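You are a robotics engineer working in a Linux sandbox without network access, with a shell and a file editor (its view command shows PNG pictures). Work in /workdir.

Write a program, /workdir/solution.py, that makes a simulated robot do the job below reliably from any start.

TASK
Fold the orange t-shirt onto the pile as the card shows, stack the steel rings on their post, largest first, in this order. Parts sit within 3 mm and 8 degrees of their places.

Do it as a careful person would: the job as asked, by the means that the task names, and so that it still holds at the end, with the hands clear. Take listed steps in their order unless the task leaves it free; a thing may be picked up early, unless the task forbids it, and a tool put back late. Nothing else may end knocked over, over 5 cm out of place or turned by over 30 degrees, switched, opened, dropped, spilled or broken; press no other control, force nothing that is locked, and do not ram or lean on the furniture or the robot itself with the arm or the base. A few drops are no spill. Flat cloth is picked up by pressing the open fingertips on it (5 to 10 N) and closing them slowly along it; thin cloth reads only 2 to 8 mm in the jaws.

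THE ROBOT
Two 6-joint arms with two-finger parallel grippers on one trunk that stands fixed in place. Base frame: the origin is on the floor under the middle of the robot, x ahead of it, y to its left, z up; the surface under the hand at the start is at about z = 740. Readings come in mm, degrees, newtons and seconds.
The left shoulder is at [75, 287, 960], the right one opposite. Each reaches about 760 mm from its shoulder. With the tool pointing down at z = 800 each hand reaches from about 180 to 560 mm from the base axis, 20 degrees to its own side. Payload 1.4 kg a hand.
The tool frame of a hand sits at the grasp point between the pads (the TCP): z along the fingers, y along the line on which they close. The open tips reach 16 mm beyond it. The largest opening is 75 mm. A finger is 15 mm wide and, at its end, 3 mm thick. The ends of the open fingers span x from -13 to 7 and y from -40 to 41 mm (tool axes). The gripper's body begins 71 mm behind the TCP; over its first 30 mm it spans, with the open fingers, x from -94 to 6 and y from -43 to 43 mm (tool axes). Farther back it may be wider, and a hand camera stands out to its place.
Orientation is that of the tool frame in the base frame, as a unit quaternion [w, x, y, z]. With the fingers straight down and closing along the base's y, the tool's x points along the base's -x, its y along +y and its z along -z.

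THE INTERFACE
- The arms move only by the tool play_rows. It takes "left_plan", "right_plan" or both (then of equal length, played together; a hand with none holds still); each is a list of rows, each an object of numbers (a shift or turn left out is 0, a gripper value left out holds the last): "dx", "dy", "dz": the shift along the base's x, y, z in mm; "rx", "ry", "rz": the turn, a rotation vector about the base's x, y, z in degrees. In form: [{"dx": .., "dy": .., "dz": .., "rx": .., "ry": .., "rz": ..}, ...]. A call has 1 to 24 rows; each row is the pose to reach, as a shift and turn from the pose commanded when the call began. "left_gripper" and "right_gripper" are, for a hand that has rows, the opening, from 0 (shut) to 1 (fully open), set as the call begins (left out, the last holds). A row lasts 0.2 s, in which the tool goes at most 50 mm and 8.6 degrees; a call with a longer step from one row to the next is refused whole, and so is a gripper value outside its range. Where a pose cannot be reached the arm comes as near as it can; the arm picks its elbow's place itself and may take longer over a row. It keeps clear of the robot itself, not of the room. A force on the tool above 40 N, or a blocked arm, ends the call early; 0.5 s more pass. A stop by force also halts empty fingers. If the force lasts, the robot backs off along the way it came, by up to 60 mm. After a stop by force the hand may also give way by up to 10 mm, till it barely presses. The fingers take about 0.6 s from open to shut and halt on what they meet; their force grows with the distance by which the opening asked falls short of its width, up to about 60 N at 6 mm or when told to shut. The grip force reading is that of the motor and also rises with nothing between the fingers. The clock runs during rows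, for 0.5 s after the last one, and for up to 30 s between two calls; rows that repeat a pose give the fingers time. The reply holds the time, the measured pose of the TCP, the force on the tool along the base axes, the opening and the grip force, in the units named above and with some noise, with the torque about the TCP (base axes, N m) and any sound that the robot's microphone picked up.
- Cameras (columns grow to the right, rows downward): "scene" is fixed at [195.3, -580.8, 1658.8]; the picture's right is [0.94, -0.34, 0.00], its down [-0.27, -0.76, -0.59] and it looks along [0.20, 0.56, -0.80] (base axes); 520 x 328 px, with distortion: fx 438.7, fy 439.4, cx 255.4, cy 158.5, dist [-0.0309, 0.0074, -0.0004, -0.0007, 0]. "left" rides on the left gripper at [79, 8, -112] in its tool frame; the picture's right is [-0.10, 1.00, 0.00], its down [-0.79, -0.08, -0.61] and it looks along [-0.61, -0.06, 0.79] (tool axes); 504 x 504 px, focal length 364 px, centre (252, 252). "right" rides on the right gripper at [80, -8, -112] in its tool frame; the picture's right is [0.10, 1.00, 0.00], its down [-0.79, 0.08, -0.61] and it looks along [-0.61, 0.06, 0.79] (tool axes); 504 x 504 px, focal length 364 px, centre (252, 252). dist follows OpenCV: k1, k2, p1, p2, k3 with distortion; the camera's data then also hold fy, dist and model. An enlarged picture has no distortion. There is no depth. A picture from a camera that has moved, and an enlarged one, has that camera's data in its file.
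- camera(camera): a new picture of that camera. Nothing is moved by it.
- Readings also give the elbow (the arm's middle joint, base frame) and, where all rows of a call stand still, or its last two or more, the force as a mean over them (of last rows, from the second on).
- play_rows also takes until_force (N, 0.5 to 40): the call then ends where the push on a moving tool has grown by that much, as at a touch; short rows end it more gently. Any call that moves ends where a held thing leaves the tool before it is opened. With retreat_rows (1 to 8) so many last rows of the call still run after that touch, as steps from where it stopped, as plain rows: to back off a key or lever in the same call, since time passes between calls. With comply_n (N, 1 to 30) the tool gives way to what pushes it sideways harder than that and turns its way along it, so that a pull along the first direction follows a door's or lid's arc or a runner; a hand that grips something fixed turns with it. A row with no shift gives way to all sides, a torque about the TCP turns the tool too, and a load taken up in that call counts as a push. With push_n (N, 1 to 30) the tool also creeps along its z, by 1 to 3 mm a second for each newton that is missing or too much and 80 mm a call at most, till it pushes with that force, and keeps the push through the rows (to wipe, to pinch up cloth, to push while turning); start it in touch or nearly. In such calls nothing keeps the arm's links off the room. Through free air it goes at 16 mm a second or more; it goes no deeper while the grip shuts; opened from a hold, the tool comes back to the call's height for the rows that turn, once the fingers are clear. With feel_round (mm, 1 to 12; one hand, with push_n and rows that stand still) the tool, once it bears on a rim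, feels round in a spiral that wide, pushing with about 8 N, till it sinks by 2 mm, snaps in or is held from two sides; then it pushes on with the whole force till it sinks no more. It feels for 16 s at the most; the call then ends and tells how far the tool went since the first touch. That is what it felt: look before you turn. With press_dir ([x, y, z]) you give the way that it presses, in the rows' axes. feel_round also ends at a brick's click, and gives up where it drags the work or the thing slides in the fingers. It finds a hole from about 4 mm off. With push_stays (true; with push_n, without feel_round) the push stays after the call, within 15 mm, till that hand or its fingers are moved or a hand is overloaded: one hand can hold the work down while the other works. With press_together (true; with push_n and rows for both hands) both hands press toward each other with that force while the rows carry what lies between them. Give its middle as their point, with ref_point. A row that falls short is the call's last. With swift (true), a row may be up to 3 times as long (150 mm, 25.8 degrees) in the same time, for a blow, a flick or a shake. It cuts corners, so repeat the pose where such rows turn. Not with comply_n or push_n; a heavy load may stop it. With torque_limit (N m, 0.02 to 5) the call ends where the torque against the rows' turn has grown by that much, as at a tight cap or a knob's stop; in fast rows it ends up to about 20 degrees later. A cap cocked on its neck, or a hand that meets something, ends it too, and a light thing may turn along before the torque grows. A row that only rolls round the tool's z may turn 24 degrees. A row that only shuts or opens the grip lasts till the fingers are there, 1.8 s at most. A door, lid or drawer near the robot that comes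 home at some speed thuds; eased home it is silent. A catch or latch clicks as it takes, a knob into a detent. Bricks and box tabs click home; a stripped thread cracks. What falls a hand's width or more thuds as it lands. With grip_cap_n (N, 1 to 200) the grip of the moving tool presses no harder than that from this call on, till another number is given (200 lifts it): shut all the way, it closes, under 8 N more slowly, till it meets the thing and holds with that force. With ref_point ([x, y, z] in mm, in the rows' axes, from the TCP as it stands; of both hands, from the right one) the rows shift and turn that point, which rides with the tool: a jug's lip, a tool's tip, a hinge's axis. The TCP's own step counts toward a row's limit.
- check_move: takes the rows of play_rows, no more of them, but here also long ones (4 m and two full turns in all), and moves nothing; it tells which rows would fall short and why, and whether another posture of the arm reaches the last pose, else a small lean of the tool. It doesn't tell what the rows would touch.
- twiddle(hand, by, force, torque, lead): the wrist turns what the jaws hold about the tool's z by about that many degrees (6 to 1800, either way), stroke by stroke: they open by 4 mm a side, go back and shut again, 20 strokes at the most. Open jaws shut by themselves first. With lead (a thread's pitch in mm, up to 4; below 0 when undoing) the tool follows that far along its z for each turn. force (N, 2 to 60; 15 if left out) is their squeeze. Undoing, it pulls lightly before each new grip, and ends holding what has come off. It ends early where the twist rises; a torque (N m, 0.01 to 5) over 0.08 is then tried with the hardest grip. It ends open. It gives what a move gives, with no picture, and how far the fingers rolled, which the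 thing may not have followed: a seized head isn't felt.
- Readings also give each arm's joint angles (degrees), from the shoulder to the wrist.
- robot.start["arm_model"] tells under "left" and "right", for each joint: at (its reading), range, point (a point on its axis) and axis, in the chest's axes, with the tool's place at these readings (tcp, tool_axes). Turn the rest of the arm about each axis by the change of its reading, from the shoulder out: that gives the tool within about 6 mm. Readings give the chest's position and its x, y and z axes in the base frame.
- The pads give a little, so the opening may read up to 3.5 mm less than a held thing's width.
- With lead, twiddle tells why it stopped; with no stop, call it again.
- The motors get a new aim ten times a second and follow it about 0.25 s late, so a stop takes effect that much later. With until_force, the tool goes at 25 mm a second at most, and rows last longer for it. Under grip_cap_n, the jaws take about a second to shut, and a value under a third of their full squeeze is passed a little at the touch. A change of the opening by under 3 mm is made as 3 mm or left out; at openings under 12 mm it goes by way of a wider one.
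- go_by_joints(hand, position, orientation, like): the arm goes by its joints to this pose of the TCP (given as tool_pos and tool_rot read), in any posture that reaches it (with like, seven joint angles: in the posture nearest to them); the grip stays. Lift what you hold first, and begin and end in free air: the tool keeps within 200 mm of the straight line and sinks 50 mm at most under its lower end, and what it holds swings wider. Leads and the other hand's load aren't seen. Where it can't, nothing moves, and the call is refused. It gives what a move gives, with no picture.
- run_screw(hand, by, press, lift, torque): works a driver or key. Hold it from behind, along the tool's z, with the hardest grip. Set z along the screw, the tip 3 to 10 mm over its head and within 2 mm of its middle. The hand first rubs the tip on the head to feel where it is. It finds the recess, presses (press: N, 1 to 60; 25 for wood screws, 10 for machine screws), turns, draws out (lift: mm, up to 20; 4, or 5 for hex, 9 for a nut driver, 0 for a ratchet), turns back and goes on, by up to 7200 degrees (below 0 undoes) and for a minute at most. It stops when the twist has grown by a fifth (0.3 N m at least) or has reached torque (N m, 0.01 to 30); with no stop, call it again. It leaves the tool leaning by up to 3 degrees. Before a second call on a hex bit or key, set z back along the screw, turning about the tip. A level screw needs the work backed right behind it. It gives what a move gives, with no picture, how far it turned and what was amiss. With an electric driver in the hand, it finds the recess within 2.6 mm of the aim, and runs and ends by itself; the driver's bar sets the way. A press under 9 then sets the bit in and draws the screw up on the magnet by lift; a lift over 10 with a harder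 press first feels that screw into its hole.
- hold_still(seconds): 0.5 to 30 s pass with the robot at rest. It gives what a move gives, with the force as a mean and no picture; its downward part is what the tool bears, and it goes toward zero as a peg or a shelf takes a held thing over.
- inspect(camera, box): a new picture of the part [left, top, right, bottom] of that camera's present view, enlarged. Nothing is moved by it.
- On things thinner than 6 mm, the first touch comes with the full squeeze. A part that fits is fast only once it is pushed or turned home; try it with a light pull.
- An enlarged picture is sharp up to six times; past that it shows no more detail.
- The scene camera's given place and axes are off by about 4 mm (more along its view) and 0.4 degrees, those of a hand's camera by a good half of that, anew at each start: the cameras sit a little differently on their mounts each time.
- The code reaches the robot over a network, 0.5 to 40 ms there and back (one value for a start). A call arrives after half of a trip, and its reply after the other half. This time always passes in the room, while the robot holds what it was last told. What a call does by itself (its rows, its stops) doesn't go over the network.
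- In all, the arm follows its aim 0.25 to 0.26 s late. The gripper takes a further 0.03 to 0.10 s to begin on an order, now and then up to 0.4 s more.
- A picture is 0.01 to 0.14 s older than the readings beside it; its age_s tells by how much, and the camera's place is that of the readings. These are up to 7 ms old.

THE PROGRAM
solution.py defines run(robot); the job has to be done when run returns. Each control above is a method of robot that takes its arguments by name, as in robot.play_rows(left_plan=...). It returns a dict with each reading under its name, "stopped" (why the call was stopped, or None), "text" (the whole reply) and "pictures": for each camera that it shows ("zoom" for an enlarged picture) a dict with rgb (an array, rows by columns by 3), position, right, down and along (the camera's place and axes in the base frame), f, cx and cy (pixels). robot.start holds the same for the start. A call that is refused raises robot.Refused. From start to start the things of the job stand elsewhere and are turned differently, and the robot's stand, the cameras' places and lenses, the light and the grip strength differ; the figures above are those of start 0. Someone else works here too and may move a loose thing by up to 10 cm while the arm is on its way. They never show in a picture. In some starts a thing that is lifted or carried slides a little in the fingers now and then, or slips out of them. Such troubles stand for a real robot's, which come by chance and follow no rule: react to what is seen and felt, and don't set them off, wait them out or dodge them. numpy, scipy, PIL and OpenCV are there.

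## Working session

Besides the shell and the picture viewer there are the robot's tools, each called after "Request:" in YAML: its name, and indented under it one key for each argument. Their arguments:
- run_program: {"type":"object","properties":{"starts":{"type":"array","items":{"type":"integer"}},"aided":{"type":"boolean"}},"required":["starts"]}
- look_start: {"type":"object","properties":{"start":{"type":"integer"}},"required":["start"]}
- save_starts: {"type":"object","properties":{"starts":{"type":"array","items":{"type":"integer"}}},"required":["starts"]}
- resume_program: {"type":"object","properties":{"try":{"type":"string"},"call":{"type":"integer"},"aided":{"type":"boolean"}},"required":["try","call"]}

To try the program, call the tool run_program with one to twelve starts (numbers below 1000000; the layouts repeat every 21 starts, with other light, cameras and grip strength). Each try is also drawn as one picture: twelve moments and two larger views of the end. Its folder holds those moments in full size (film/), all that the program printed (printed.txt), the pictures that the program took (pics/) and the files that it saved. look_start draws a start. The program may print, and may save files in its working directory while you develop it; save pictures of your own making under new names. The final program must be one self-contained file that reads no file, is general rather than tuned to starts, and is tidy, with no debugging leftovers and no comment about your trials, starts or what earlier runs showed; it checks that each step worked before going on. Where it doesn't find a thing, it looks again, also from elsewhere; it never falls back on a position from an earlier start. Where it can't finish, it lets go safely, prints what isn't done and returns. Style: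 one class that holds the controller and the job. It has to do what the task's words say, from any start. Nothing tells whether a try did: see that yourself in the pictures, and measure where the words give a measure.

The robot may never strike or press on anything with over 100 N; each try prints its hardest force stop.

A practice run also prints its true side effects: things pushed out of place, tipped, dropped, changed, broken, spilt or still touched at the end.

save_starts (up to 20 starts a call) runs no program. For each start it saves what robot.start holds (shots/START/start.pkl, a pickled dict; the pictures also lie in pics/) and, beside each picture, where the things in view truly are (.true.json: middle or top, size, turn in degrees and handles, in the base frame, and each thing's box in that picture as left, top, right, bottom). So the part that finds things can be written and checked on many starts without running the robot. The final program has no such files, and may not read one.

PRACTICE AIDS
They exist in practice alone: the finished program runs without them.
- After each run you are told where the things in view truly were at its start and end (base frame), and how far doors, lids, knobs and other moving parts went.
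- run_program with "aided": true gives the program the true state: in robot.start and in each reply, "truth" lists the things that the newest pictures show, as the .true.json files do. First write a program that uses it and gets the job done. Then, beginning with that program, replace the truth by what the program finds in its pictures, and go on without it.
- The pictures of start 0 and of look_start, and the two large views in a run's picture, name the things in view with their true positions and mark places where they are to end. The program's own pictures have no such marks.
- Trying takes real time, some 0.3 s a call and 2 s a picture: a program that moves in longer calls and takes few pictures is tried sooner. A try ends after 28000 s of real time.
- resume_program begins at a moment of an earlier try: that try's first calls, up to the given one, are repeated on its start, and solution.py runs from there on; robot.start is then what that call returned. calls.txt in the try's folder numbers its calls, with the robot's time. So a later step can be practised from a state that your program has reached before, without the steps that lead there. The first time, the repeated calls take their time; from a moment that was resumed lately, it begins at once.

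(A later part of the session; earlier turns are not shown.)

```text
start 66: the program ran to its end; ended at 53 s after 35 calls; force stops 0; side effects: none; picture: runs/010_start66/film.png
truly, at the start (base frame, mm): orange t-shirt middle [422.0, 296.0, 742.0], its own corners (two of the hem, then the upper outer ends) [[202.0, 114.0, 742.0], [180.0, 446.0, 742.0], [519.0, 555.0, 743.0], [553.0, 51.0, 743.0]], the middle of its top edge [624.0, 309.0, 742.0], 100% lying open; large ballast ring middle [537.0, -164.0, 746.0], turned -82.0 degrees; medium ballast ring middle [558.0, -43.0, 746.0], turned 98.0 degrees; small ballast ring middle [642.0, -273.0, 746.0], turned 107.0 degrees; tiny ballast ring middle [483.0, -242.0, 746.0], turned 168.0 degrees; brown carton left bottom flap middle [250.0, -560.0, 748.0], turned to 0.0 degrees (shut 90.0, open 0.0); probe box middle [230.0, -360.0, 755.0], turned -87.0 degrees; brown carton left wall middle [335.0, -560.0, 748.0], turned to 2.0 degrees (shut 90.0, open 0.0); brown carton front bottom flap middle [246.0, -595.0, 742.0], turned to 0.0 degrees (shut 90.0, open 0.0); gauge block box middle [320.0, -360.0, 754.0], turned -94.0 degrees; brown carton middle [335.0, -595.0, 742.0], turned -90.0 degrees; brown carton left top flap middle [420.0, -560.0, 748.0], turned to 0.0 degrees (shut 90.0, open 0.0); load cell box middle [410.0, -360.0, 760.0], turned -85.0 degrees; folded orange t-shirt middle [300.0, -141.0, 771.0], turned -90.0 degrees; folded orange t-shirt middle [310.0, -138.0, 750.0], turned -93.0 degrees; brown carton front top flap middle [424.0, -595.0, 742.0], turned to 0.0 degrees (shut 90.0, open 0.0)
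truly, at the end (base frame, mm): orange t-shirt middle [421.0, 292.0, 749.0], its own corners (two of the hem, then the upper outer ends) [[193.0, 254.0, 755.0], [193.0, 367.0, 747.0], [496.0, 264.0, 788.0], [546.0, 314.0, 766.0]], the middle of its top edge [624.0, 297.0, 742.0], 50% lying open; large ballast ring middle [537.0, -164.0, 746.0], turned -82.0 degrees; medium ballast ring middle [558.0, -43.0, 746.0], turned 98.0 degrees; small ballast ring middle [642.0, -273.0, 746.0], turned 107.0 degrees; tiny ballast ring middle [483.0, -242.0, 746.0], turned 168.0 degrees; brown carton left bottom flap middle [250.0, -560.0, 748.0], turned to 0.0 degrees (shut 90.0, open 0.0); probe box middle [230.0, -360.0, 755.0], turned -87.0 degrees; brown carton left wall middle [335.0, -560.0, 748.0], turned to 2.0 degrees (shut 90.0, open 0.0); brown carton front bottom flap middle [246.0, -595.0, 742.0], turned to 0.0 degrees (shut 90.0, open 0.0); gauge block box middle [320.0, -360.0, 754.0], turned -94.0 degrees; brown carton middle [335.0, -595.0, 742.0], turned -90.0 degrees; brown carton left top flap middle [420.0, -560.0, 748.0], turned to 0.0 degrees (shut 90.0, open 0.0); load cell box middle [410.0, -360.0, 760.0], turned -85.0 degrees; brown carton front top flap middle [424.0, -595.0, 742.0], turned to 0.0 degrees (shut 90.0, open 0.0); brown carton back bottom flap middle [246.0, -745.0, 751.0], turned to 0.0 degrees (shut 90.0, open 0.0); brown carton back wall middle [335.0, -745.0, 751.0], turned to 178.0 degrees (shut 90.0, open 0.0)
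truly, parts that move: brown carton left bottom flap turns from 90 (shut) to 0 (open) degrees: 0 at the start, 0 to 0 on the way, 0 at the end; brown carton left wall turns from 90 (shut) to 0 (open) degrees: 2 at the start, 2 to 2 on the way, 2 at the end; brown carton front bottom flap turns from 90 (shut) to 0 (open) degrees: 0 at the start, 0 to 0 on the way, 0 at the end; brown carton left top flap turns from 90 (shut) to 0 (open) degrees: 0 at the start, 0 to 0 on the way, 0 at the end; brown carton front top flap turns from 90 (shut) to 0 (open) degrees: 0 at the start, 0 to 0 on the way, 0 at the end; brown carton back bottom flap turns from 90 (shut) to 0 (open) degrees: 0 at the start, 0 to 0 on the way, 0 at the end; brown carton back wall turns from 90 (shut) to 0 (open) degrees: 178 at the start, 178 to 178 on the way, 178 at the end

start 88: the program ran to its end; ended at 57 s after 35 calls; force stops 0; side effects: none; picture: runs/010_start88/film.png
truly, at the start (base frame, mm): orange t-shirt middle [446.0, 179.0, 742.0], its own corners (two of the hem, then the upper outer ends) [[228.0, -4.0, 742.0], [203.0, 328.0, 742.0], [542.0, 440.0, 743.0], [580.0, -64.0, 743.0]], the middle of its top edge [648.0, 195.0, 742.0], 100% lying open; large ballast ring middle [530.0, -280.0, 746.0], turned -90.0 degrees; medium ballast ring middle [640.0, -117.0, 746.0], turned 70.0 degrees; small ballast ring middle [604.0, -238.0, 746.0], turned 67.0 degrees; tiny ballast ring middle [541.0, -379.0, 746.0], turned 68.0 degrees; probe box middle [280.0, -460.0, 755.0], turned -87.0 degrees; gauge block box middle [370.0, -460.0, 754.0], turned -94.0 degrees; brown carton left bottom flap middle [300.0, -660.0, 748.0], turned to 0.0 degrees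 (shut 90.0, open 0.0); brown carton front bottom flap middle [296.0, -695.0, 742.0], turned to 0.0 degrees (shut 90.0, open 0.0); brown carton left wall middle [385.0, -660.0, 748.0], turned to 2.0 degrees (shut 90.0, open 0.0); load cell box middle [460.0, -460.0, 760.0], turned -85.0 degrees; brown carton middle [385.0, -695.0, 742.0], turned -90.0 degrees; folded orange t-shirt middle [341.0, -236.0, 771.0], turned -87.0 degrees; brown carton left top flap middle [470.0, -660.0, 748.0], turned to 0.0 degrees (shut 90.0, open 0.0); folded orange t-shirt middle [352.0, -230.0, 750.0], turned -90.0 degrees; brown carton front top flap middle [474.0, -695.0, 742.0], turned to 0.0 degrees (shut 90.0, open 0.0)
truly, at the end (base frame, mm): orange t-shirt middle [450.0, 173.0, 749.0], its own corners (two of the hem, then the upper outer ends) [[219.0, 132.0, 753.0], [228.0, 223.0, 746.0], [582.0, 148.0, 773.0], [577.0, 209.0, 745.0]], the middle of its top edge [651.0, 184.0, 742.0], 49% lying open; large ballast ring middle [530.0, -280.0, 746.0], turned -90.0 degrees; medium ballast ring middle [640.0, -117.0, 746.0], turned 70.0 degrees; small ballast ring middle [604.0, -238.0, 746.0], turned 67.0 degrees; tiny ballast ring middle [541.0, -379.0, 746.0], turned 68.0 degrees; probe box middle [280.0, -460.0, 755.0], turned -87.0 degrees; gauge block box middle [370.0, -460.0, 754.0], turned -94.0 degrees; brown carton left bottom flap middle [300.0, -660.0, 748.0], turned to 0.0 degrees (shut 90.0, open 0.0); load cell box middle [460.0, -460.0, 760.0], turned -85.0 degrees; brown carton left wall middle [385.0, -660.0, 748.0], turned to 2.0 degrees (shut 90.0, open 0.0); folded orange t-shirt middle [341.0, -236.0, 771.0], turned -87.0 degrees; brown carton front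 bottom flap middle [296.0, -695.0, 742.0], turned to 0.0 degrees (shut 90.0, open 0.0); folded orange t-shirt middle [352.0, -230.0, 750.0], turned -90.0 degrees; brown carton middle [385.0, -695.0, 742.0], turned -90.0 degrees; brown carton left top flap middle [470.0, -660.0, 748.0], turned to 0.0 degrees (shut 90.0, open 0.0); address label middle [610.0, -480.0, 815.0], turned -90.0 degrees
truly, parts that move: brown carton left bottom flap turns from 90 (shut) to 0 (open) degrees: 0 at the start, 0 to 0 on the way, 0 at the end; brown carton front bottom flap turns from 90 (shut) to 0 (open) degrees: 0 at the start, 0 to 0 on the way, 0 at the end; brown carton left wall turns from 90 (shut) to 0 (open) degrees: 2 at the start, 2 to 2 on the way, 2 at the end; brown carton left top flap turns from 90 (shut) to 0 (open) degrees: 0 at the start, 0 to 0 on the way, 0 at the end; brown carton front top flap turns from 90 (shut) to 0 (open) degrees: 0 at the start, 0 to 0 on the way, 0 at the end

start 110: the program ran to its end; ended at 50 s after 31 calls; force stops 0; side effects: none; picture: runs/010_start110/film.png
truly, at the start (base frame, mm): orange t-shirt middle [458.0, 316.0, 742.0], its own corners (two of the hem, then the upper outer ends) [[232.0, 142.0, 742.0], [221.0, 475.0, 742.0], [564.0, 572.0, 743.0], [581.0, 68.0, 743.0]], the middle of its top edge [661.0, 323.0, 742.0], 100% lying open; large ballast ring middle [480.0, -180.0, 746.0], turned -90.0 degrees; medium ballast ring middle [602.0, -74.0, 746.0], turned 22.0 degrees; small ballast ring middle [553.0, -212.0, 746.0], turned 129.0 degrees; tiny ballast ring middle [671.0, -268.0, 746.0], turned 53.0 degrees; brown carton left bottom flap middle [250.0, -560.0, 748.0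], turned to 0.0 degrees (shut 90.0, open 0.0); probe box middle [230.0, -360.0, 755.0], turned -87.0 degrees; brown carton left wall middle [335.0, -560.0, 748.0], turned to 2.0 degrees (shut 90.0, open 0.0); brown carton front bottom flap middle [246.0, -595.0, 742.0], turned to 0.0 degrees (shut 90.0, open 0.0); gauge block box middle [320.0, -360.0, 754.0], turned -94.0 degrees; folded orange t-shirt middle [285.0, -98.0, 771.0], turned -88.0 degrees; brown carton middle [335.0, -595.0, 742.0], turned -90.0 degrees; folded orange t-shirt middle [295.0, -94.0, 750.0], turned -91.0 degrees; load cell box middle [410.0, -360.0, 760.0], turned -85.0 degrees; brown carton left top flap middle [420.0, -560.0, 748.0], turned to 0.0 degrees (shut 90.0, open 0.0); brown carton front top flap middle [424.0, -595.0, 742.0], turned to 0.0 degrees (shut 90.0, open 0.0)
truly, at the end (base frame, mm): orange t-shirt middle [457.0, 318.0, 750.0], its own corners (two of the hem, then the upper outer ends) [[243.0, 258.0, 747.0], [228.0, 374.0, 747.0], [579.0, 305.0, 768.0], [578.0, 374.0, 745.0]], the middle of its top edge [651.0, 336.0, 742.0], 47% lying open; large ballast ring middle [480.0, -180.0, 746.0], turned -90.0 degrees; medium ballast ring middle [602.0, -74.0, 746.0], turned 22.0 degrees; small ballast ring middle [553.0, -212.0, 746.0], turned 129.0 degrees; tiny ballast ring middle [671.0, -268.0, 746.0], turned 53.0 degrees; brown carton left bottom flap middle [250.0, -560.0, 748.0], turned to 0.0 degrees (shut 90.0, open 0.0); probe box middle [230.0, -360.0, 755.0], turned -87.0 degrees; brown carton left wall middle [335.0, -560.0, 748.0], turned to 2.0 degrees (shut 90.0, open 0.0); brown carton front bottom flap middle [246.0, -595.0, 742.0], turned to 0.0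 degrees (shut 90.0, open 0.0); gauge block box middle [320.0, -360.0, 754.0], turned -94.0 degrees; brown carton middle [335.0, -595.0, 742.0], turned -90.0 degrees; brown carton left top flap middle [420.0, -560.0, 748.0], turned to 0.0 degrees (shut 90.0, open 0.0); load cell box middle [410.0, -360.0, 760.0], turned -85.0 degrees; brown carton front top flap middle [424.0, -595.0, 742.0], turned to 0.0 degrees (shut 90.0, open 0.0); brown carton back bottom flap middle [246.0, -745.0, 751.0], turned to 0.0 degrees (shut 90.0, open 0.0); brown carton back wall middle [335.0, -745.0, 751.0], turned to 178.0 degrees (shut 90.0, open 0.0)
truly, parts that move: brown carton left bottom flap turns from 90 (shut) to 0 (open) degrees: 0 at the start, 0 to 0 on the way, 0 at the end; brown carton left wall turns from 90 (shut) to 0 (open) degrees: 2 at the start, 2 to 2 on the way, 2 at the end; brown carton front bottom flap turns from 90 (shut) to 0 (open) degrees: 0 at the start, 0 to 0 on the way, 0 at the end; brown carton left top flap turns from 90 (shut) to 0 (open) degrees: 0 at the start, 0 to 0 on the way, 0 at the end; brown carton front top flap turns from 90 (shut) to 0 (open) degrees: 0 at the start, 0 to 0 on the way, 0 at the end; brown carton back bottom flap turns from 90 (shut) to 0 (open) degrees: 0 at the start, 0 to 0 on the way, 0 at the end; brown carton back wall turns from 90 (shut) to 0 (open) degrees: 178 at the start, 178 to 178 on the way, 178 at the end

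start 132: the program ran to its end; ended at 49 s after 32 calls; force stops 0; side effects: none; picture: runs/010_start132/film.png
truly, at the start (base frame, mm): orange t-shirt middle [448.0, 327.0, 742.0], its own corners (two of the hem, then the upper outer ends) [[225.0, 150.0, 742.0], [209.0, 483.0, 742.0], [551.0, 585.0, 743.0], [575.0, 81.0, 743.0]], the middle of its top edge [651.0, 337.0, 742.0], 100% lying open; large ballast ring middle [485.0, -200.0, 746.0], turned -3.0 degrees; medium ballast ring middle [566.0, -89.0, 746.0], turned -52.0 degrees; small ballast ring middle [605.0, -170.0, 746.0], turned -39.0 degrees; tiny ballast ring middle [558.0, -278.0, 746.0], turned 44.0 degrees; brown carton left bottom flap middle [250.0, -560.0, 748.0], turned to 0.0 degrees (shut 90.0, open 0.0); probe box middle [230.0, -360.0, 755.0], turned -87.0 degrees; brown carton left wall middle [335.0, -560.0, 748.0], turned to 2.0 degrees (shut 90.0, open 0.0); brown carton front bottom flap middle [246.0, -595.0, 742.0], turned to 0.0 degrees (shut 90.0, open 0.0); gauge block box middle [320.0, -360.0, 754.0], turned -94.0 degrees; brown carton middle [335.0, -595.0, 742.0], turned -90.0 degrees; brown carton left top flap middle [420.0, -560.0, 748.0], turned to 0.0 degrees (shut 90.0, open 0.0); load cell box middle [410.0, -360.0, 760.0], turned -85.0 degrees; folded orange t-shirt middle [292.0, -121.0, 771.0], turned -88.0 degrees; brown carton front top flap middle [424.0, -595.0, 742.0], turned to 0.0 degrees (shut 90.0, open 0.0); folded orange t-shirt middle [302.0, -116.0, 750.0], turned -91.0 degrees
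truly, at the end (base frame, mm): orange t-shirt middle [447.0, 356.0, 745.0], its own corners (two of the hem, then the upper outer ends) [[218.0, 291.0, 749.0], [214.0, 475.0, 742.0], [551.0, 577.0, 741.0], [579.0, 365.0, 756.0]], the middle of its top edge [648.0, 331.0, 742.0], 75% lying open; large ballast ring middle [485.0, -200.0, 746.0], turned -3.0 degrees; medium ballast ring middle [566.0, -89.0, 746.0], turned -52.0 degrees; small ballast ring middle [605.0, -170.0, 746.0], turned -39.0 degrees; tiny ballast ring middle [558.0, -278.0, 746.0], turned 44.0 degrees; brown carton left bottom flap middle [250.0, -560.0, 748.0], turned to 0.0 degrees (shut 90.0, open 0.0); probe box middle [230.0, -360.0, 755.0], turned -87.0 degrees; brown carton left wall middle [335.0, -560.0, 748.0], turned to 2.0 degrees (shut 90.0, open 0.0); brown carton front bottom flap middle [246.0, -595.0, 742.0], turned to 0.0 degrees (shut 90.0, open 0.0); gauge block box middle [320.0, -360.0, 754.0], turned -94.0 degrees; brown carton middle [335.0, -595.0, 742.0], turned -90.0 degrees; brown carton left top flap middle [420.0, -560.0, 748.0], turned to 0.0 degrees (shut 90.0, open 0.0); load cell box middle [410.0, -360.0, 760.0], turned -85.0 degrees; brown carton front top flap middle [424.0, -595.0, 742.0], turned to 0.0 degrees (shut 90.0, open 0.0); brown carton back bottom flap middle [246.0, -745.0, 751.0], turned to 0.0 degrees (shut 90.0, open 0.0); brown carton back wall middle [335.0, -745.0, 751.0], turned to 178.0 degrees (shut 90.0, open 0.0)
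truly, parts that move: brown carton left bottom flap turns from 90 (shut) to 0 (open) degrees: 0 at the start, 0 to 0 on the way, 0 at the end; brown carton left wall turns from 90 (shut) to 0 (open) degrees: 2 at the start, 2 to 2 on the way, 2 at the end; brown carton front bottom flap turns from 90 (shut) to 0 (open) degrees: 0 at the start, 0 to 0 on the way, 0 at the end; brown carton left top flap turns from 90 (shut) to 0 (open) degrees: 0 at the start, 0 to 0 on the way, 0 at the end; brown carton front top flap turns from 90 (shut) to 0 (open) degrees: 0 at the start, 0 to 0 on the way, 0 at the end; brown carton back bottom flap turns from 90 (shut) to 0 (open) degrees: 0 at the start, 0 to 0 on the way, 0 at the end; brown carton back wall turns from 90 (shut) to 0 (open) degrees: 178 at the start, 178 to 178 on the way, 178 at the end

start 154: the program ran to its end; ended at 50 s after 31 calls; force stops 0; side effects: none; picture: runs/010_start154/film.png
truly, at the start (base frame, mm): orange t-shirt middle [421.0, 271.0, 742.0], its own corners (two of the hem, then the upper outer ends) [[202.0, 88.0, 742.0], [178.0, 420.0, 742.0], [518.0, 530.0, 743.0], [553.0, 27.0, 743.0]], the middle of its top edge [623.0, 285.0, 742.0], 100% lying open; large ballast ring middle [614.0, -129.0, 746.0], turned -100.0 degrees; medium ballast ring middle [569.0, -46.0, 746.0], turned 90.0 degrees; small ballast ring middle [477.0, 11.0, 746.0], turned 97.0 degrees; tiny ballast ring middle [400.0, -273.0, 746.0], turned -11.0 degrees; folded orange t-shirt middle [287.0, -106.0, 771.0], turned -88.0 degrees; folded orange t-shirt middle [298.0, -101.0, 750.0], turned -90.0 degrees; gauge block box middle [320.0, -360.0, 754.0], turned -94.0 degrees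; probe box middle [230.0, -360.0, 755.0], turned -87.0 degrees; load cell box middle [410.0, -360.0, 760.0], turned -85.0 degrees; address label middle [560.0, -380.0, 815.0], turned -90.0 degrees; label feeder middle [586.0, -380.0, 777.0], turned -90.0 degrees
truly, at the end (base frame, mm): orange t-shirt middle [412.0, 273.0, 752.0], its own corners (two of the hem, then the upper outer ends) [[197.0, 239.0, 747.0], [192.0, 306.0, 747.0], [536.0, 268.0, 790.0], [532.0, 284.0, 765.0]], the middle of its top edge [589.0, 304.0, 742.0], 42% lying open; large ballast ring middle [614.0, -129.0, 746.0], turned -100.0 degrees; medium ballast ring middle [569.0, -46.0, 746.0], turned 90.0 degrees; small ballast ring middle [477.0, 11.0, 746.0], turned 97.0 degrees; tiny ballast ring middle [400.0, -273.0, 746.0], turned -11.0 degrees; brown carton left bottom flap middle [250.0, -560.0, 748.0], turned to 0.0 degrees (shut 90.0, open 0.0); probe box middle [230.0, -360.0, 755.0], turned -87.0 degrees; gauge block box middle [320.0, -360.0, 754.0], turned -94.0 degrees; brown carton left wall middle [335.0, -560.0, 748.0], turned to 2.0 degrees (shut 90.0, open 0.0); brown carton front bottom flap middle [246.0, -595.0, 742.0], turned to 0.0 degrees (shut 90.0, open 0.0); brown carton middle [335.0, -595.0, 742.0], turned -90.0 degrees; load cell box middle [410.0, -360.0, 760.0], turned -85.0 degrees; brown carton left top flap middle [420.0, -560.0, 748.0], turned to 0.0 degrees (shut 90.0, open 0.0); brown carton front top flap middle [424.0, -595.0, 742.0], turned to 0.0 degrees (shut 90.0, open 0.0); brown carton back bottom flap middle [246.0, -745.0, 751.0], turned to 0.0 degrees (shut 90.0, open 0.0); address label middle [560.0, -380.0, 815.0], turned -90.0 degrees
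truly, parts that move: brown carton left bottom flap turns from 90 (shut) to 0 (open) degrees: 0 at the start, 0 to 0 on the way, 0 at the end; brown carton left wall turns from 90 (shut) to 0 (open) degrees: 2 at the start, 2 to 2 on the way, 2 at the end; brown carton front bottom flap turns from 90 (shut) to 0 (open) degrees: 0 at the start, 0 to 0 on the way, 0 at the end; brown carton left top flap turns from 90 (shut) to 0 (open) degrees: 0 at the start, 0 to 0 on the way, 0 at the end; brown carton front top flap turns from 90 (shut) to 0 (open) degrees: 0 at the start, 0 to 0 on the way, 0 at the end; brown carton back bottom flap turns from 90 (shut) to 0 (open) degrees: 0 at the start, 0 to 0 on the way, 0 at the end

start 176: the program ran to its end; ended at 49 s after 31 calls; force stops 0; side effects: none; picture: runs/010_start176/film.png
truly, at the start (base frame, mm): orange t-shirt middle [410.0, 299.0, 742.0], its own corners (two of the hem, then the upper outer ends) [[194.0, 113.0, 742.0], [165.0, 444.0, 742.0], [502.0, 560.0, 743.0], [546.0, 57.0, 743.0]], the middle of its top edge [612.0, 316.0, 742.0], 100% lying open; large ballast ring middle [578.0, -137.0, 746.0], turned 79.0 degrees; medium ballast ring middle [623.0, 83.0, 746.0], turned -89.0 degrees; small ballast ring middle [494.0, -263.0, 746.0], turned -98.0 degrees; tiny ballast ring middle [567.0, -254.0, 746.0], turned -172.0 degrees; brown carton left bottom flap middle [250.0, -560.0, 748.0], turned to 0.0 degrees (shut 90.0, open 0.0); probe box middle [230.0, -360.0, 755.0], turned -87.0 degrees; gauge block box middle [320.0, -360.0, 754.0], turned -94.0 degrees; brown carton left wall middle [335.0, -560.0, 748.0], turned to 2.0 degrees (shut 90.0, open 0.0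); brown carton front bottom flap middle [246.0, -595.0, 742.0], turned to 0.0 degrees (shut 90.0, open 0.0); brown carton middle [335.0, -595.0, 742.0], turned -90.0 degrees; load cell box middle [410.0, -360.0, 760.0], turned -85.0 degrees; brown carton left top flap middle [420.0, -560.0, 748.0], turned to 0.0 degrees (shut 90.0, open 0.0); brown carton front top flap middle [424.0, -595.0, 742.0], turned to 0.0 degrees (shut 90.0, open 0.0); folded orange t-shirt middle [297.0, -151.0, 771.0], turned -90.0 degrees; folded orange t-shirt middle [307.0, -148.0, 750.0], turned -93.0 degrees
truly, at the end (base frame, mm): orange t-shirt middle [410.0, 295.0, 750.0], its own corners (two of the hem, then the upper outer ends) [[200.0, 283.0, 747.0], [184.0, 388.0, 755.0], [528.0, 287.0, 772.0], [532.0, 270.0, 767.0]], the middle of its top edge [589.0, 289.0, 743.0], 47% lying open; large ballast ring middle [578.0, -137.0, 746.0], turned 79.0 degrees; medium ballast ring middle [623.0, 83.0, 746.0], turned -89.0 degrees; small ballast ring middle [494.0, -263.0, 746.0], turned -98.0 degrees; tiny ballast ring middle [567.0, -254.0, 746.0], turned -172.0 degrees; brown carton left bottom flap middle [250.0, -560.0, 748.0], turned to 0.0 degrees (shut 90.0, open 0.0); probe box middle [230.0, -360.0, 755.0], turned -87.0 degrees; brown carton left wall middle [335.0, -560.0, 748.0], turned to 2.0 degrees (shut 90.0, open 0.0); gauge block box middle [320.0, -360.0, 754.0], turned -94.0 degrees; brown carton front bottom flap middle [246.0, -595.0, 742.0], turned to 0.0 degrees (shut 90.0, open 0.0); brown carton middle [335.0, -595.0, 742.0], turned -90.0 degrees; load cell box middle [410.0, -360.0, 760.0], turned -85.0 degrees; brown carton left top flap middle [420.0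, -560.0, 748.0], turned to 0.0 degrees (shut 90.0, open 0.0); brown carton front top flap middle [424.0, -595.0, 742.0], turned to 0.0 degrees (shut 90.0, open 0.0); brown carton back bottom flap middle [246.0, -745.0, 751.0], turned to 0.0 degrees (shut 90.0, open 0.0); address label middle [560.0, -380.0, 815.0], turned -90.0 degrees
truly, parts that move: brown carton left bottom flap turns from 90 (shut) to 0 (open) degrees: 0 at the start, 0 to 0 on the way, 0 at the end; brown carton left wall turns from 90 (shut) to 0 (open) degrees: 2 at the start, 2 to 2 on the way, 2 at the end; brown carton front bottom flap turns from 90 (shut) to 0 (open) degrees: 0 at the start, 0 to 0 on the way, 0 at the end; brown carton left top flap turns from 90 (shut) to 0 (open) degrees: 0 at the start, 0 to 0 on the way, 0 at the end; brown carton front top flap turns from 90 (shut) to 0 (open) degrees: 0 at the start, 0 to 0 on the way, 0 at the end; brown carton back bottom flap turns from 90 (shut) to 0 (open) degrees: 0 at the start, 0 to 0 on the way, 0 at the end

start 200: the program ran to its end; ended at 57 s after 36 calls; force stops 0; side effects: none; picture: runs/010_start200/film.png
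truly, at the start (base frame, mm): orange t-shirt middle [424.0, 227.0, 742.0], its own corners (two of the hem, then the upper outer ends) [[204.0, 46.0, 742.0], [182.0, 378.0, 742.0], [522.0, 487.0, 743.0], [555.0, -17.0, 743.0]], the middle of its top edge [626.0, 241.0, 742.0], 100% lying open; large ballast ring middle [491.0, -247.0, 746.0], turned -111.0 degrees; medium ballast ring middle [591.0, -194.0, 746.0], turned -174.0 degrees; small ballast ring middle [594.0, -306.0, 746.0], turned -123.0 degrees; tiny ballast ring middle [520.0, -316.0, 746.0], turned -101.0 degrees; probe box middle [230.0, -460.0, 755.0], turned -87.0 degrees; gauge block box middle [320.0, -460.0, 754.0], turned -94.0 degrees; brown carton left bottom flap middle [250.0, -660.0, 748.0], turned to 0.0 degrees (shut 90.0, open 0.0); load cell box middle [410.0, -460.0, 760.0], turned -85.0 degrees; brown carton left wall middle [335.0, -660.0, 748.0], turned to 2.0 degrees (shut 90.0, open 0.0); brown carton front bottom flap middle [246.0, -695.0, 742.0], turned to 0.0 degrees (shut 90.0, open 0.0); brown carton middle [335.0, -695.0, 742.0], turned -90.0 degrees; folded orange t-shirt middle [293.0, -240.0, 771.0], turned -88.0 degrees; brown carton left top flap middle [420.0, -660.0, 748.0], turned to 0.0 degrees (shut 90.0, open 0.0); folded orange t-shirt middle [303.0, -235.0, 750.0], turned -91.0 degrees; brown carton front top flap middle [424.0, -695.0, 742.0], turned to 0.0 degrees (shut 90.0, open 0.0)
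truly, at the end (base frame, mm): orange t-shirt middle [415.0, 224.0, 748.0], its own corners (two of the hem, then the upper outer ends) [[193.0, 102.0, 752.0], [185.0, 312.0, 746.0], [526.0, 179.0, 757.0], [477.0, 239.0, 761.0]], the middle of its top edge [618.0, 238.0, 742.0], 58% lying open; large ballast ring middle [491.0, -247.0, 746.0], turned -111.0 degrees; medium ballast ring middle [591.0, -194.0, 746.0], turned -174.0 degrees; small ballast ring middle [594.0, -306.0, 746.0], turned -123.0 degrees; tiny ballast ring middle [520.0, -316.0, 746.0], turned -101.0 degrees; probe box middle [230.0, -460.0, 755.0], turned -87.0 degrees; gauge block box middle [320.0, -460.0, 754.0], turned -94.0 degrees; load cell box middle [410.0, -460.0, 760.0], turned -85.0 degrees; brown carton left bottom flap middle [250.0, -660.0, 748.0], turned to 0.0 degrees (shut 90.0, open 0.0); brown carton left wall middle [335.0, -660.0, 748.0], turned to 2.0 degrees (shut 90.0, open 0.0); folded orange t-shirt middle [293.0, -240.0, 771.0], turned -88.0 degrees; brown carton front bottom flap middle [246.0, -695.0, 742.0], turned to 0.0 degrees (shut 90.0, open 0.0); brown carton middle [335.0, -695.0, 742.0], turned -90.0 degrees; folded orange t-shirt middle [303.0, -235.0, 750.0], turned -91.0 degrees; brown carton left top flap middle [420.0, -660.0, 748.0], turned to 0.0 degrees (shut 90.0, open 0.0); address label middle [560.0, -480.0, 815.0], turned -90.0 degrees
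truly, parts that move: brown carton left bottom flap turns from 90 (shut) to 0 (open) degrees: 0 at the start, 0 to 0 on the way, 0 at the end; brown carton left wall turns from 90 (shut) to 0 (open) degrees: 2 at the start, 2 to 2 on the way, 2 at the end; brown carton front bottom flap turns from 90 (shut) to 0 (open) degrees: 0 at the start, 0 to 0 on the way, 0 at the end; brown carton left top flap turns from 90 (shut) to 0 (open) degrees: 0 at the start, 0 to 0 on the way, 0 at the end; brown carton front top flap turns from 90 (shut) to 0 (open) degrees: 0 at the start, 0 to 0 on the way, 0 at the end

start 222: the program ran to its end; ended at 53 s after 32 calls; force stops 0; side effects: none; picture: runs/010_start222/film.png
truly, at the start (base frame, mm): orange t-shirt middle [418.0, 311.0, 742.0], its own corners (two of the hem, then the upper outer ends) [[199.0, 128.0, 742.0], [175.0, 460.0, 742.0], [514.0, 571.0, 743.0], [551.0, 67.0, 743.0]], the middle of its top edge [620.0, 326.0, 742.0], 100% lying open; large ballast ring middle [514.0, -241.0, 746.0], turned -34.0 degrees; medium ballast ring middle [600.0, -14.0, 746.0], turned 71.0 degrees; small ballast ring middle [494.0, -150.0, 746.0], turned 54.0 degrees; tiny ballast ring middle [592.0, -126.0, 746.0], turned 91.0 degrees; probe box middle [230.0, -360.0, 755.0], turned -87.0 degrees; brown carton left bottom flap middle [250.0, -560.0, 748.0], turned to 0.0 degrees (shut 90.0, open 0.0); gauge block box middle [320.0, -360.0, 754.0], turned -94.0 degrees; brown carton left wall middle [335.0, -560.0, 748.0], turned to 2.0 degrees (shut 90.0, open 0.0); brown carton front bottom flap middle [246.0, -595.0, 742.0], turned to 0.0 degrees (shut 90.0, open 0.0); brown carton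 middle [335.0, -595.0, 742.0], turned -90.0 degrees; load cell box middle [410.0, -360.0, 760.0], turned -85.0 degrees; brown carton left top flap middle [420.0, -560.0, 748.0], turned to 0.0 degrees (shut 90.0, open 0.0); brown carton front top flap middle [424.0, -595.0, 742.0], turned to 0.0 degrees (shut 90.0, open 0.0); folded orange t-shirt middle [284.0, -126.0, 771.0], turned -90.0 degrees; folded orange t-shirt middle [294.0, -123.0, 750.0], turned -92.0 degrees
truly, at the end (base frame, mm): orange t-shirt middle [411.0, 311.0, 748.0], its own corners (two of the hem, then the upper outer ends) [[197.0, 206.0, 747.0], [181.0, 387.0, 746.0], [526.0, 278.0, 763.0], [499.0, 367.0, 761.0]], the middle of its top edge [614.0, 320.0, 742.0], 51% lying open; large ballast ring middle [514.0, -241.0, 746.0], turned -34.0 degrees; medium ballast ring middle [600.0, -14.0, 746.0], turned 71.0 degrees; small ballast ring middle [494.0, -150.0, 746.0], turned 54.0 degrees; tiny ballast ring middle [592.0, -126.0, 746.0], turned 91.0 degrees; brown carton left bottom flap middle [250.0, -560.0, 748.0], turned to 0.0 degrees (shut 90.0, open 0.0); probe box middle [230.0, -360.0, 755.0], turned -87.0 degrees; brown carton left wall middle [335.0, -560.0, 748.0], turned to 2.0 degrees (shut 90.0, open 0.0); gauge block box middle [320.0, -360.0, 754.0], turned -94.0 degrees; brown carton front bottom flap middle [246.0, -595.0, 742.0], turned to 0.0 degrees (shut 90.0, open 0.0); brown carton middle [335.0, -595.0, 742.0], turned -90.0 degrees; load cell box middle [410.0, -360.0, 760.0], turned -85.0 degrees; brown carton left top flap middle [420.0, -560.0, 748.0], turned to 0.0 degrees (shut 90.0, open 0.0); brown carton front top flap middle [424.0, -595.0, 742.0],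 turned to 0.0 degrees (shut 90.0, open 0.0); brown carton back bottom flap middle [246.0, -745.0, 751.0], turned to 0.0 degrees (shut 90.0, open 0.0); address label middle [560.0, -380.0, 815.0], turned -90.0 degrees
truly, parts that move: brown carton left bottom flap turns from 90 (shut) to 0 (open) degrees: 0 at the start, 0 to 0 on the way, 0 at the end; brown carton left wall turns from 90 (shut) to 0 (open) degrees: 2 at the start, 2 to 2 on the way, 2 at the end; brown carton front bottom flap turns from 90 (shut) to 0 (open) degrees: 0 at the start, 0 to 0 on the way, 0 at the end; brown carton left top flap turns from 90 (shut) to 0 (open) degrees: 0 at the start, 0 to 0 on the way, 0 at the end; brown carton front top flap turns from 90 (shut) to 0 (open) degrees: 0 at the start, 0 to 0 on the way, 0 at the end; brown carton back bottom flap turns from 90 (shut) to 0 (open) degrees: 0 at the start, 0 to 0 on the way, 0 at the end

start 245: the program ran to its end; ended at 47 s after 29 calls; force stops 0; side effects: none; picture: runs/010_start245/film.png
truly, at the start (base frame, mm): orange t-shirt middle [409.0, 222.0, 742.0], its own corners (two of the hem, then the upper outer ends) [[189.0, 40.0, 742.0], [167.0, 373.0, 742.0], [507.0, 481.0, 743.0], [540.0, -23.0, 743.0]], the middle of its top edge [611.0, 235.0, 742.0], 100% lying open; large ballast ring middle [552.0, -105.0, 746.0], turned 111.0 degrees; medium ballast ring middle [530.0, -307.0, 746.0], turned 14.0 degrees; small ballast ring middle [604.0, -298.0, 746.0], turned 34.0 degrees; tiny ballast ring middle [606.0, -206.0, 746.0], turned -111.0 degrees; probe box middle [230.0, -410.0, 755.0], turned -87.0 degrees; gauge block box middle [320.0, -410.0, 754.0], turned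 -94.0 degrees; brown carton left bottom flap middle [250.0, -610.0, 748.0], turned to 0.0 degrees (shut 90.0, open 0.0); brown carton left wall middle [335.0, -610.0, 748.0], turned to 2.0 degrees (shut 90.0, open 0.0); brown carton front bottom flap middle [246.0, -645.0, 742.0], turned to 0.0 degrees (shut 90.0, open 0.0); load cell box middle [410.0, -410.0, 760.0], turned -85.0 degrees; brown carton middle [335.0, -645.0, 742.0], turned -90.0 degrees; brown carton left top flap middle [420.0, -610.0, 748.0], turned to 0.0 degrees (shut 90.0, open 0.0); folded orange t-shirt middle [290.0, -202.0, 771.0], turned -89.0 degrees; brown carton front top flap middle [424.0, -645.0, 742.0], turned to 0.0 degrees (shut 90.0, open 0.0); folded orange t-shirt middle [300.0, -198.0, 750.0], turned -92.0 degrees
truly, at the end (base frame, mm): orange t-shirt middle [401.0, 221.0, 749.0], its own corners (two of the hem, then the upper outer ends) [[181.0, 91.0, 755.0], [178.0, 290.0, 747.0], [512.0, 230.0, 777.0], [502.0, 241.0, 750.0]], the middle of its top edge [608.0, 237.0, 742.0], 54% lying open; large ballast ring middle [552.0, -105.0, 746.0], turned 111.0 degrees; medium ballast ring middle [530.0, -307.0, 746.0], turned 14.0 degrees; tiny ballast ring middle [606.0, -206.0, 746.0], turned -111.0 degrees; probe box middle [230.0, -410.0, 755.0], turned -87.0 degrees; gauge block box middle [320.0, -410.0, 754.0], turned -94.0 degrees; brown carton left bottom flap middle [250.0, -610.0, 748.0], turned to 0.0 degrees (shut 90.0, open 0.0); load cell box middle [410.0, -410.0, 760.0], turned -85.0 degrees; brown carton left wall middle [335.0, -610.0, 748.0], turned to 2.0 degrees (shut 90.0, open 0.0); brown carton front bottom flap middle [246.0, -645.0, 742.0], turned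 to 0.0 degrees (shut 90.0, open 0.0); brown carton middle [335.0, -645.0, 742.0], turned -90.0 degrees; brown carton left top flap middle [420.0, -610.0, 748.0], turned to 0.0 degrees (shut 90.0, open 0.0); brown carton front top flap middle [424.0, -645.0, 742.0], turned to 0.0 degrees (shut 90.0, open 0.0); folded orange t-shirt middle [290.0, -202.0, 771.0], turned -89.0 degrees; folded orange t-shirt middle [300.0, -198.0, 750.0], turned -92.0 degrees; brown carton back bottom flap middle [246.0, -795.0, 751.0], turned to 0.0 degrees (shut 90.0, open 0.0)
truly, parts that move: brown carton left bottom flap turns from 90 (shut) to 0 (open) degrees: 0 at the start, 0 to 0 on the way, 0 at the end; brown carton left wall turns from 90 (shut) to 0 (open) degrees: 2 at the start, 2 to 2 on the way, 2 at the end; brown carton front bottom flap turns from 90 (shut) to 0 (open) degrees: 0 at the start, 0 to 0 on the way, 0 at the end; brown carton left top flap turns from 90 (shut) to 0 (open) degrees: 0 at the start, 0 to 0 on the way, 0 at the end; brown carton front top flap turns from 90 (shut) to 0 (open) degrees: 0 at the start, 0 to 0 on the way, 0 at the end; brown carton back bottom flap turns from 90 (shut) to 0 (open) degrees: 0 at the start, 0 to 0 on the way, 0 at the end
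```

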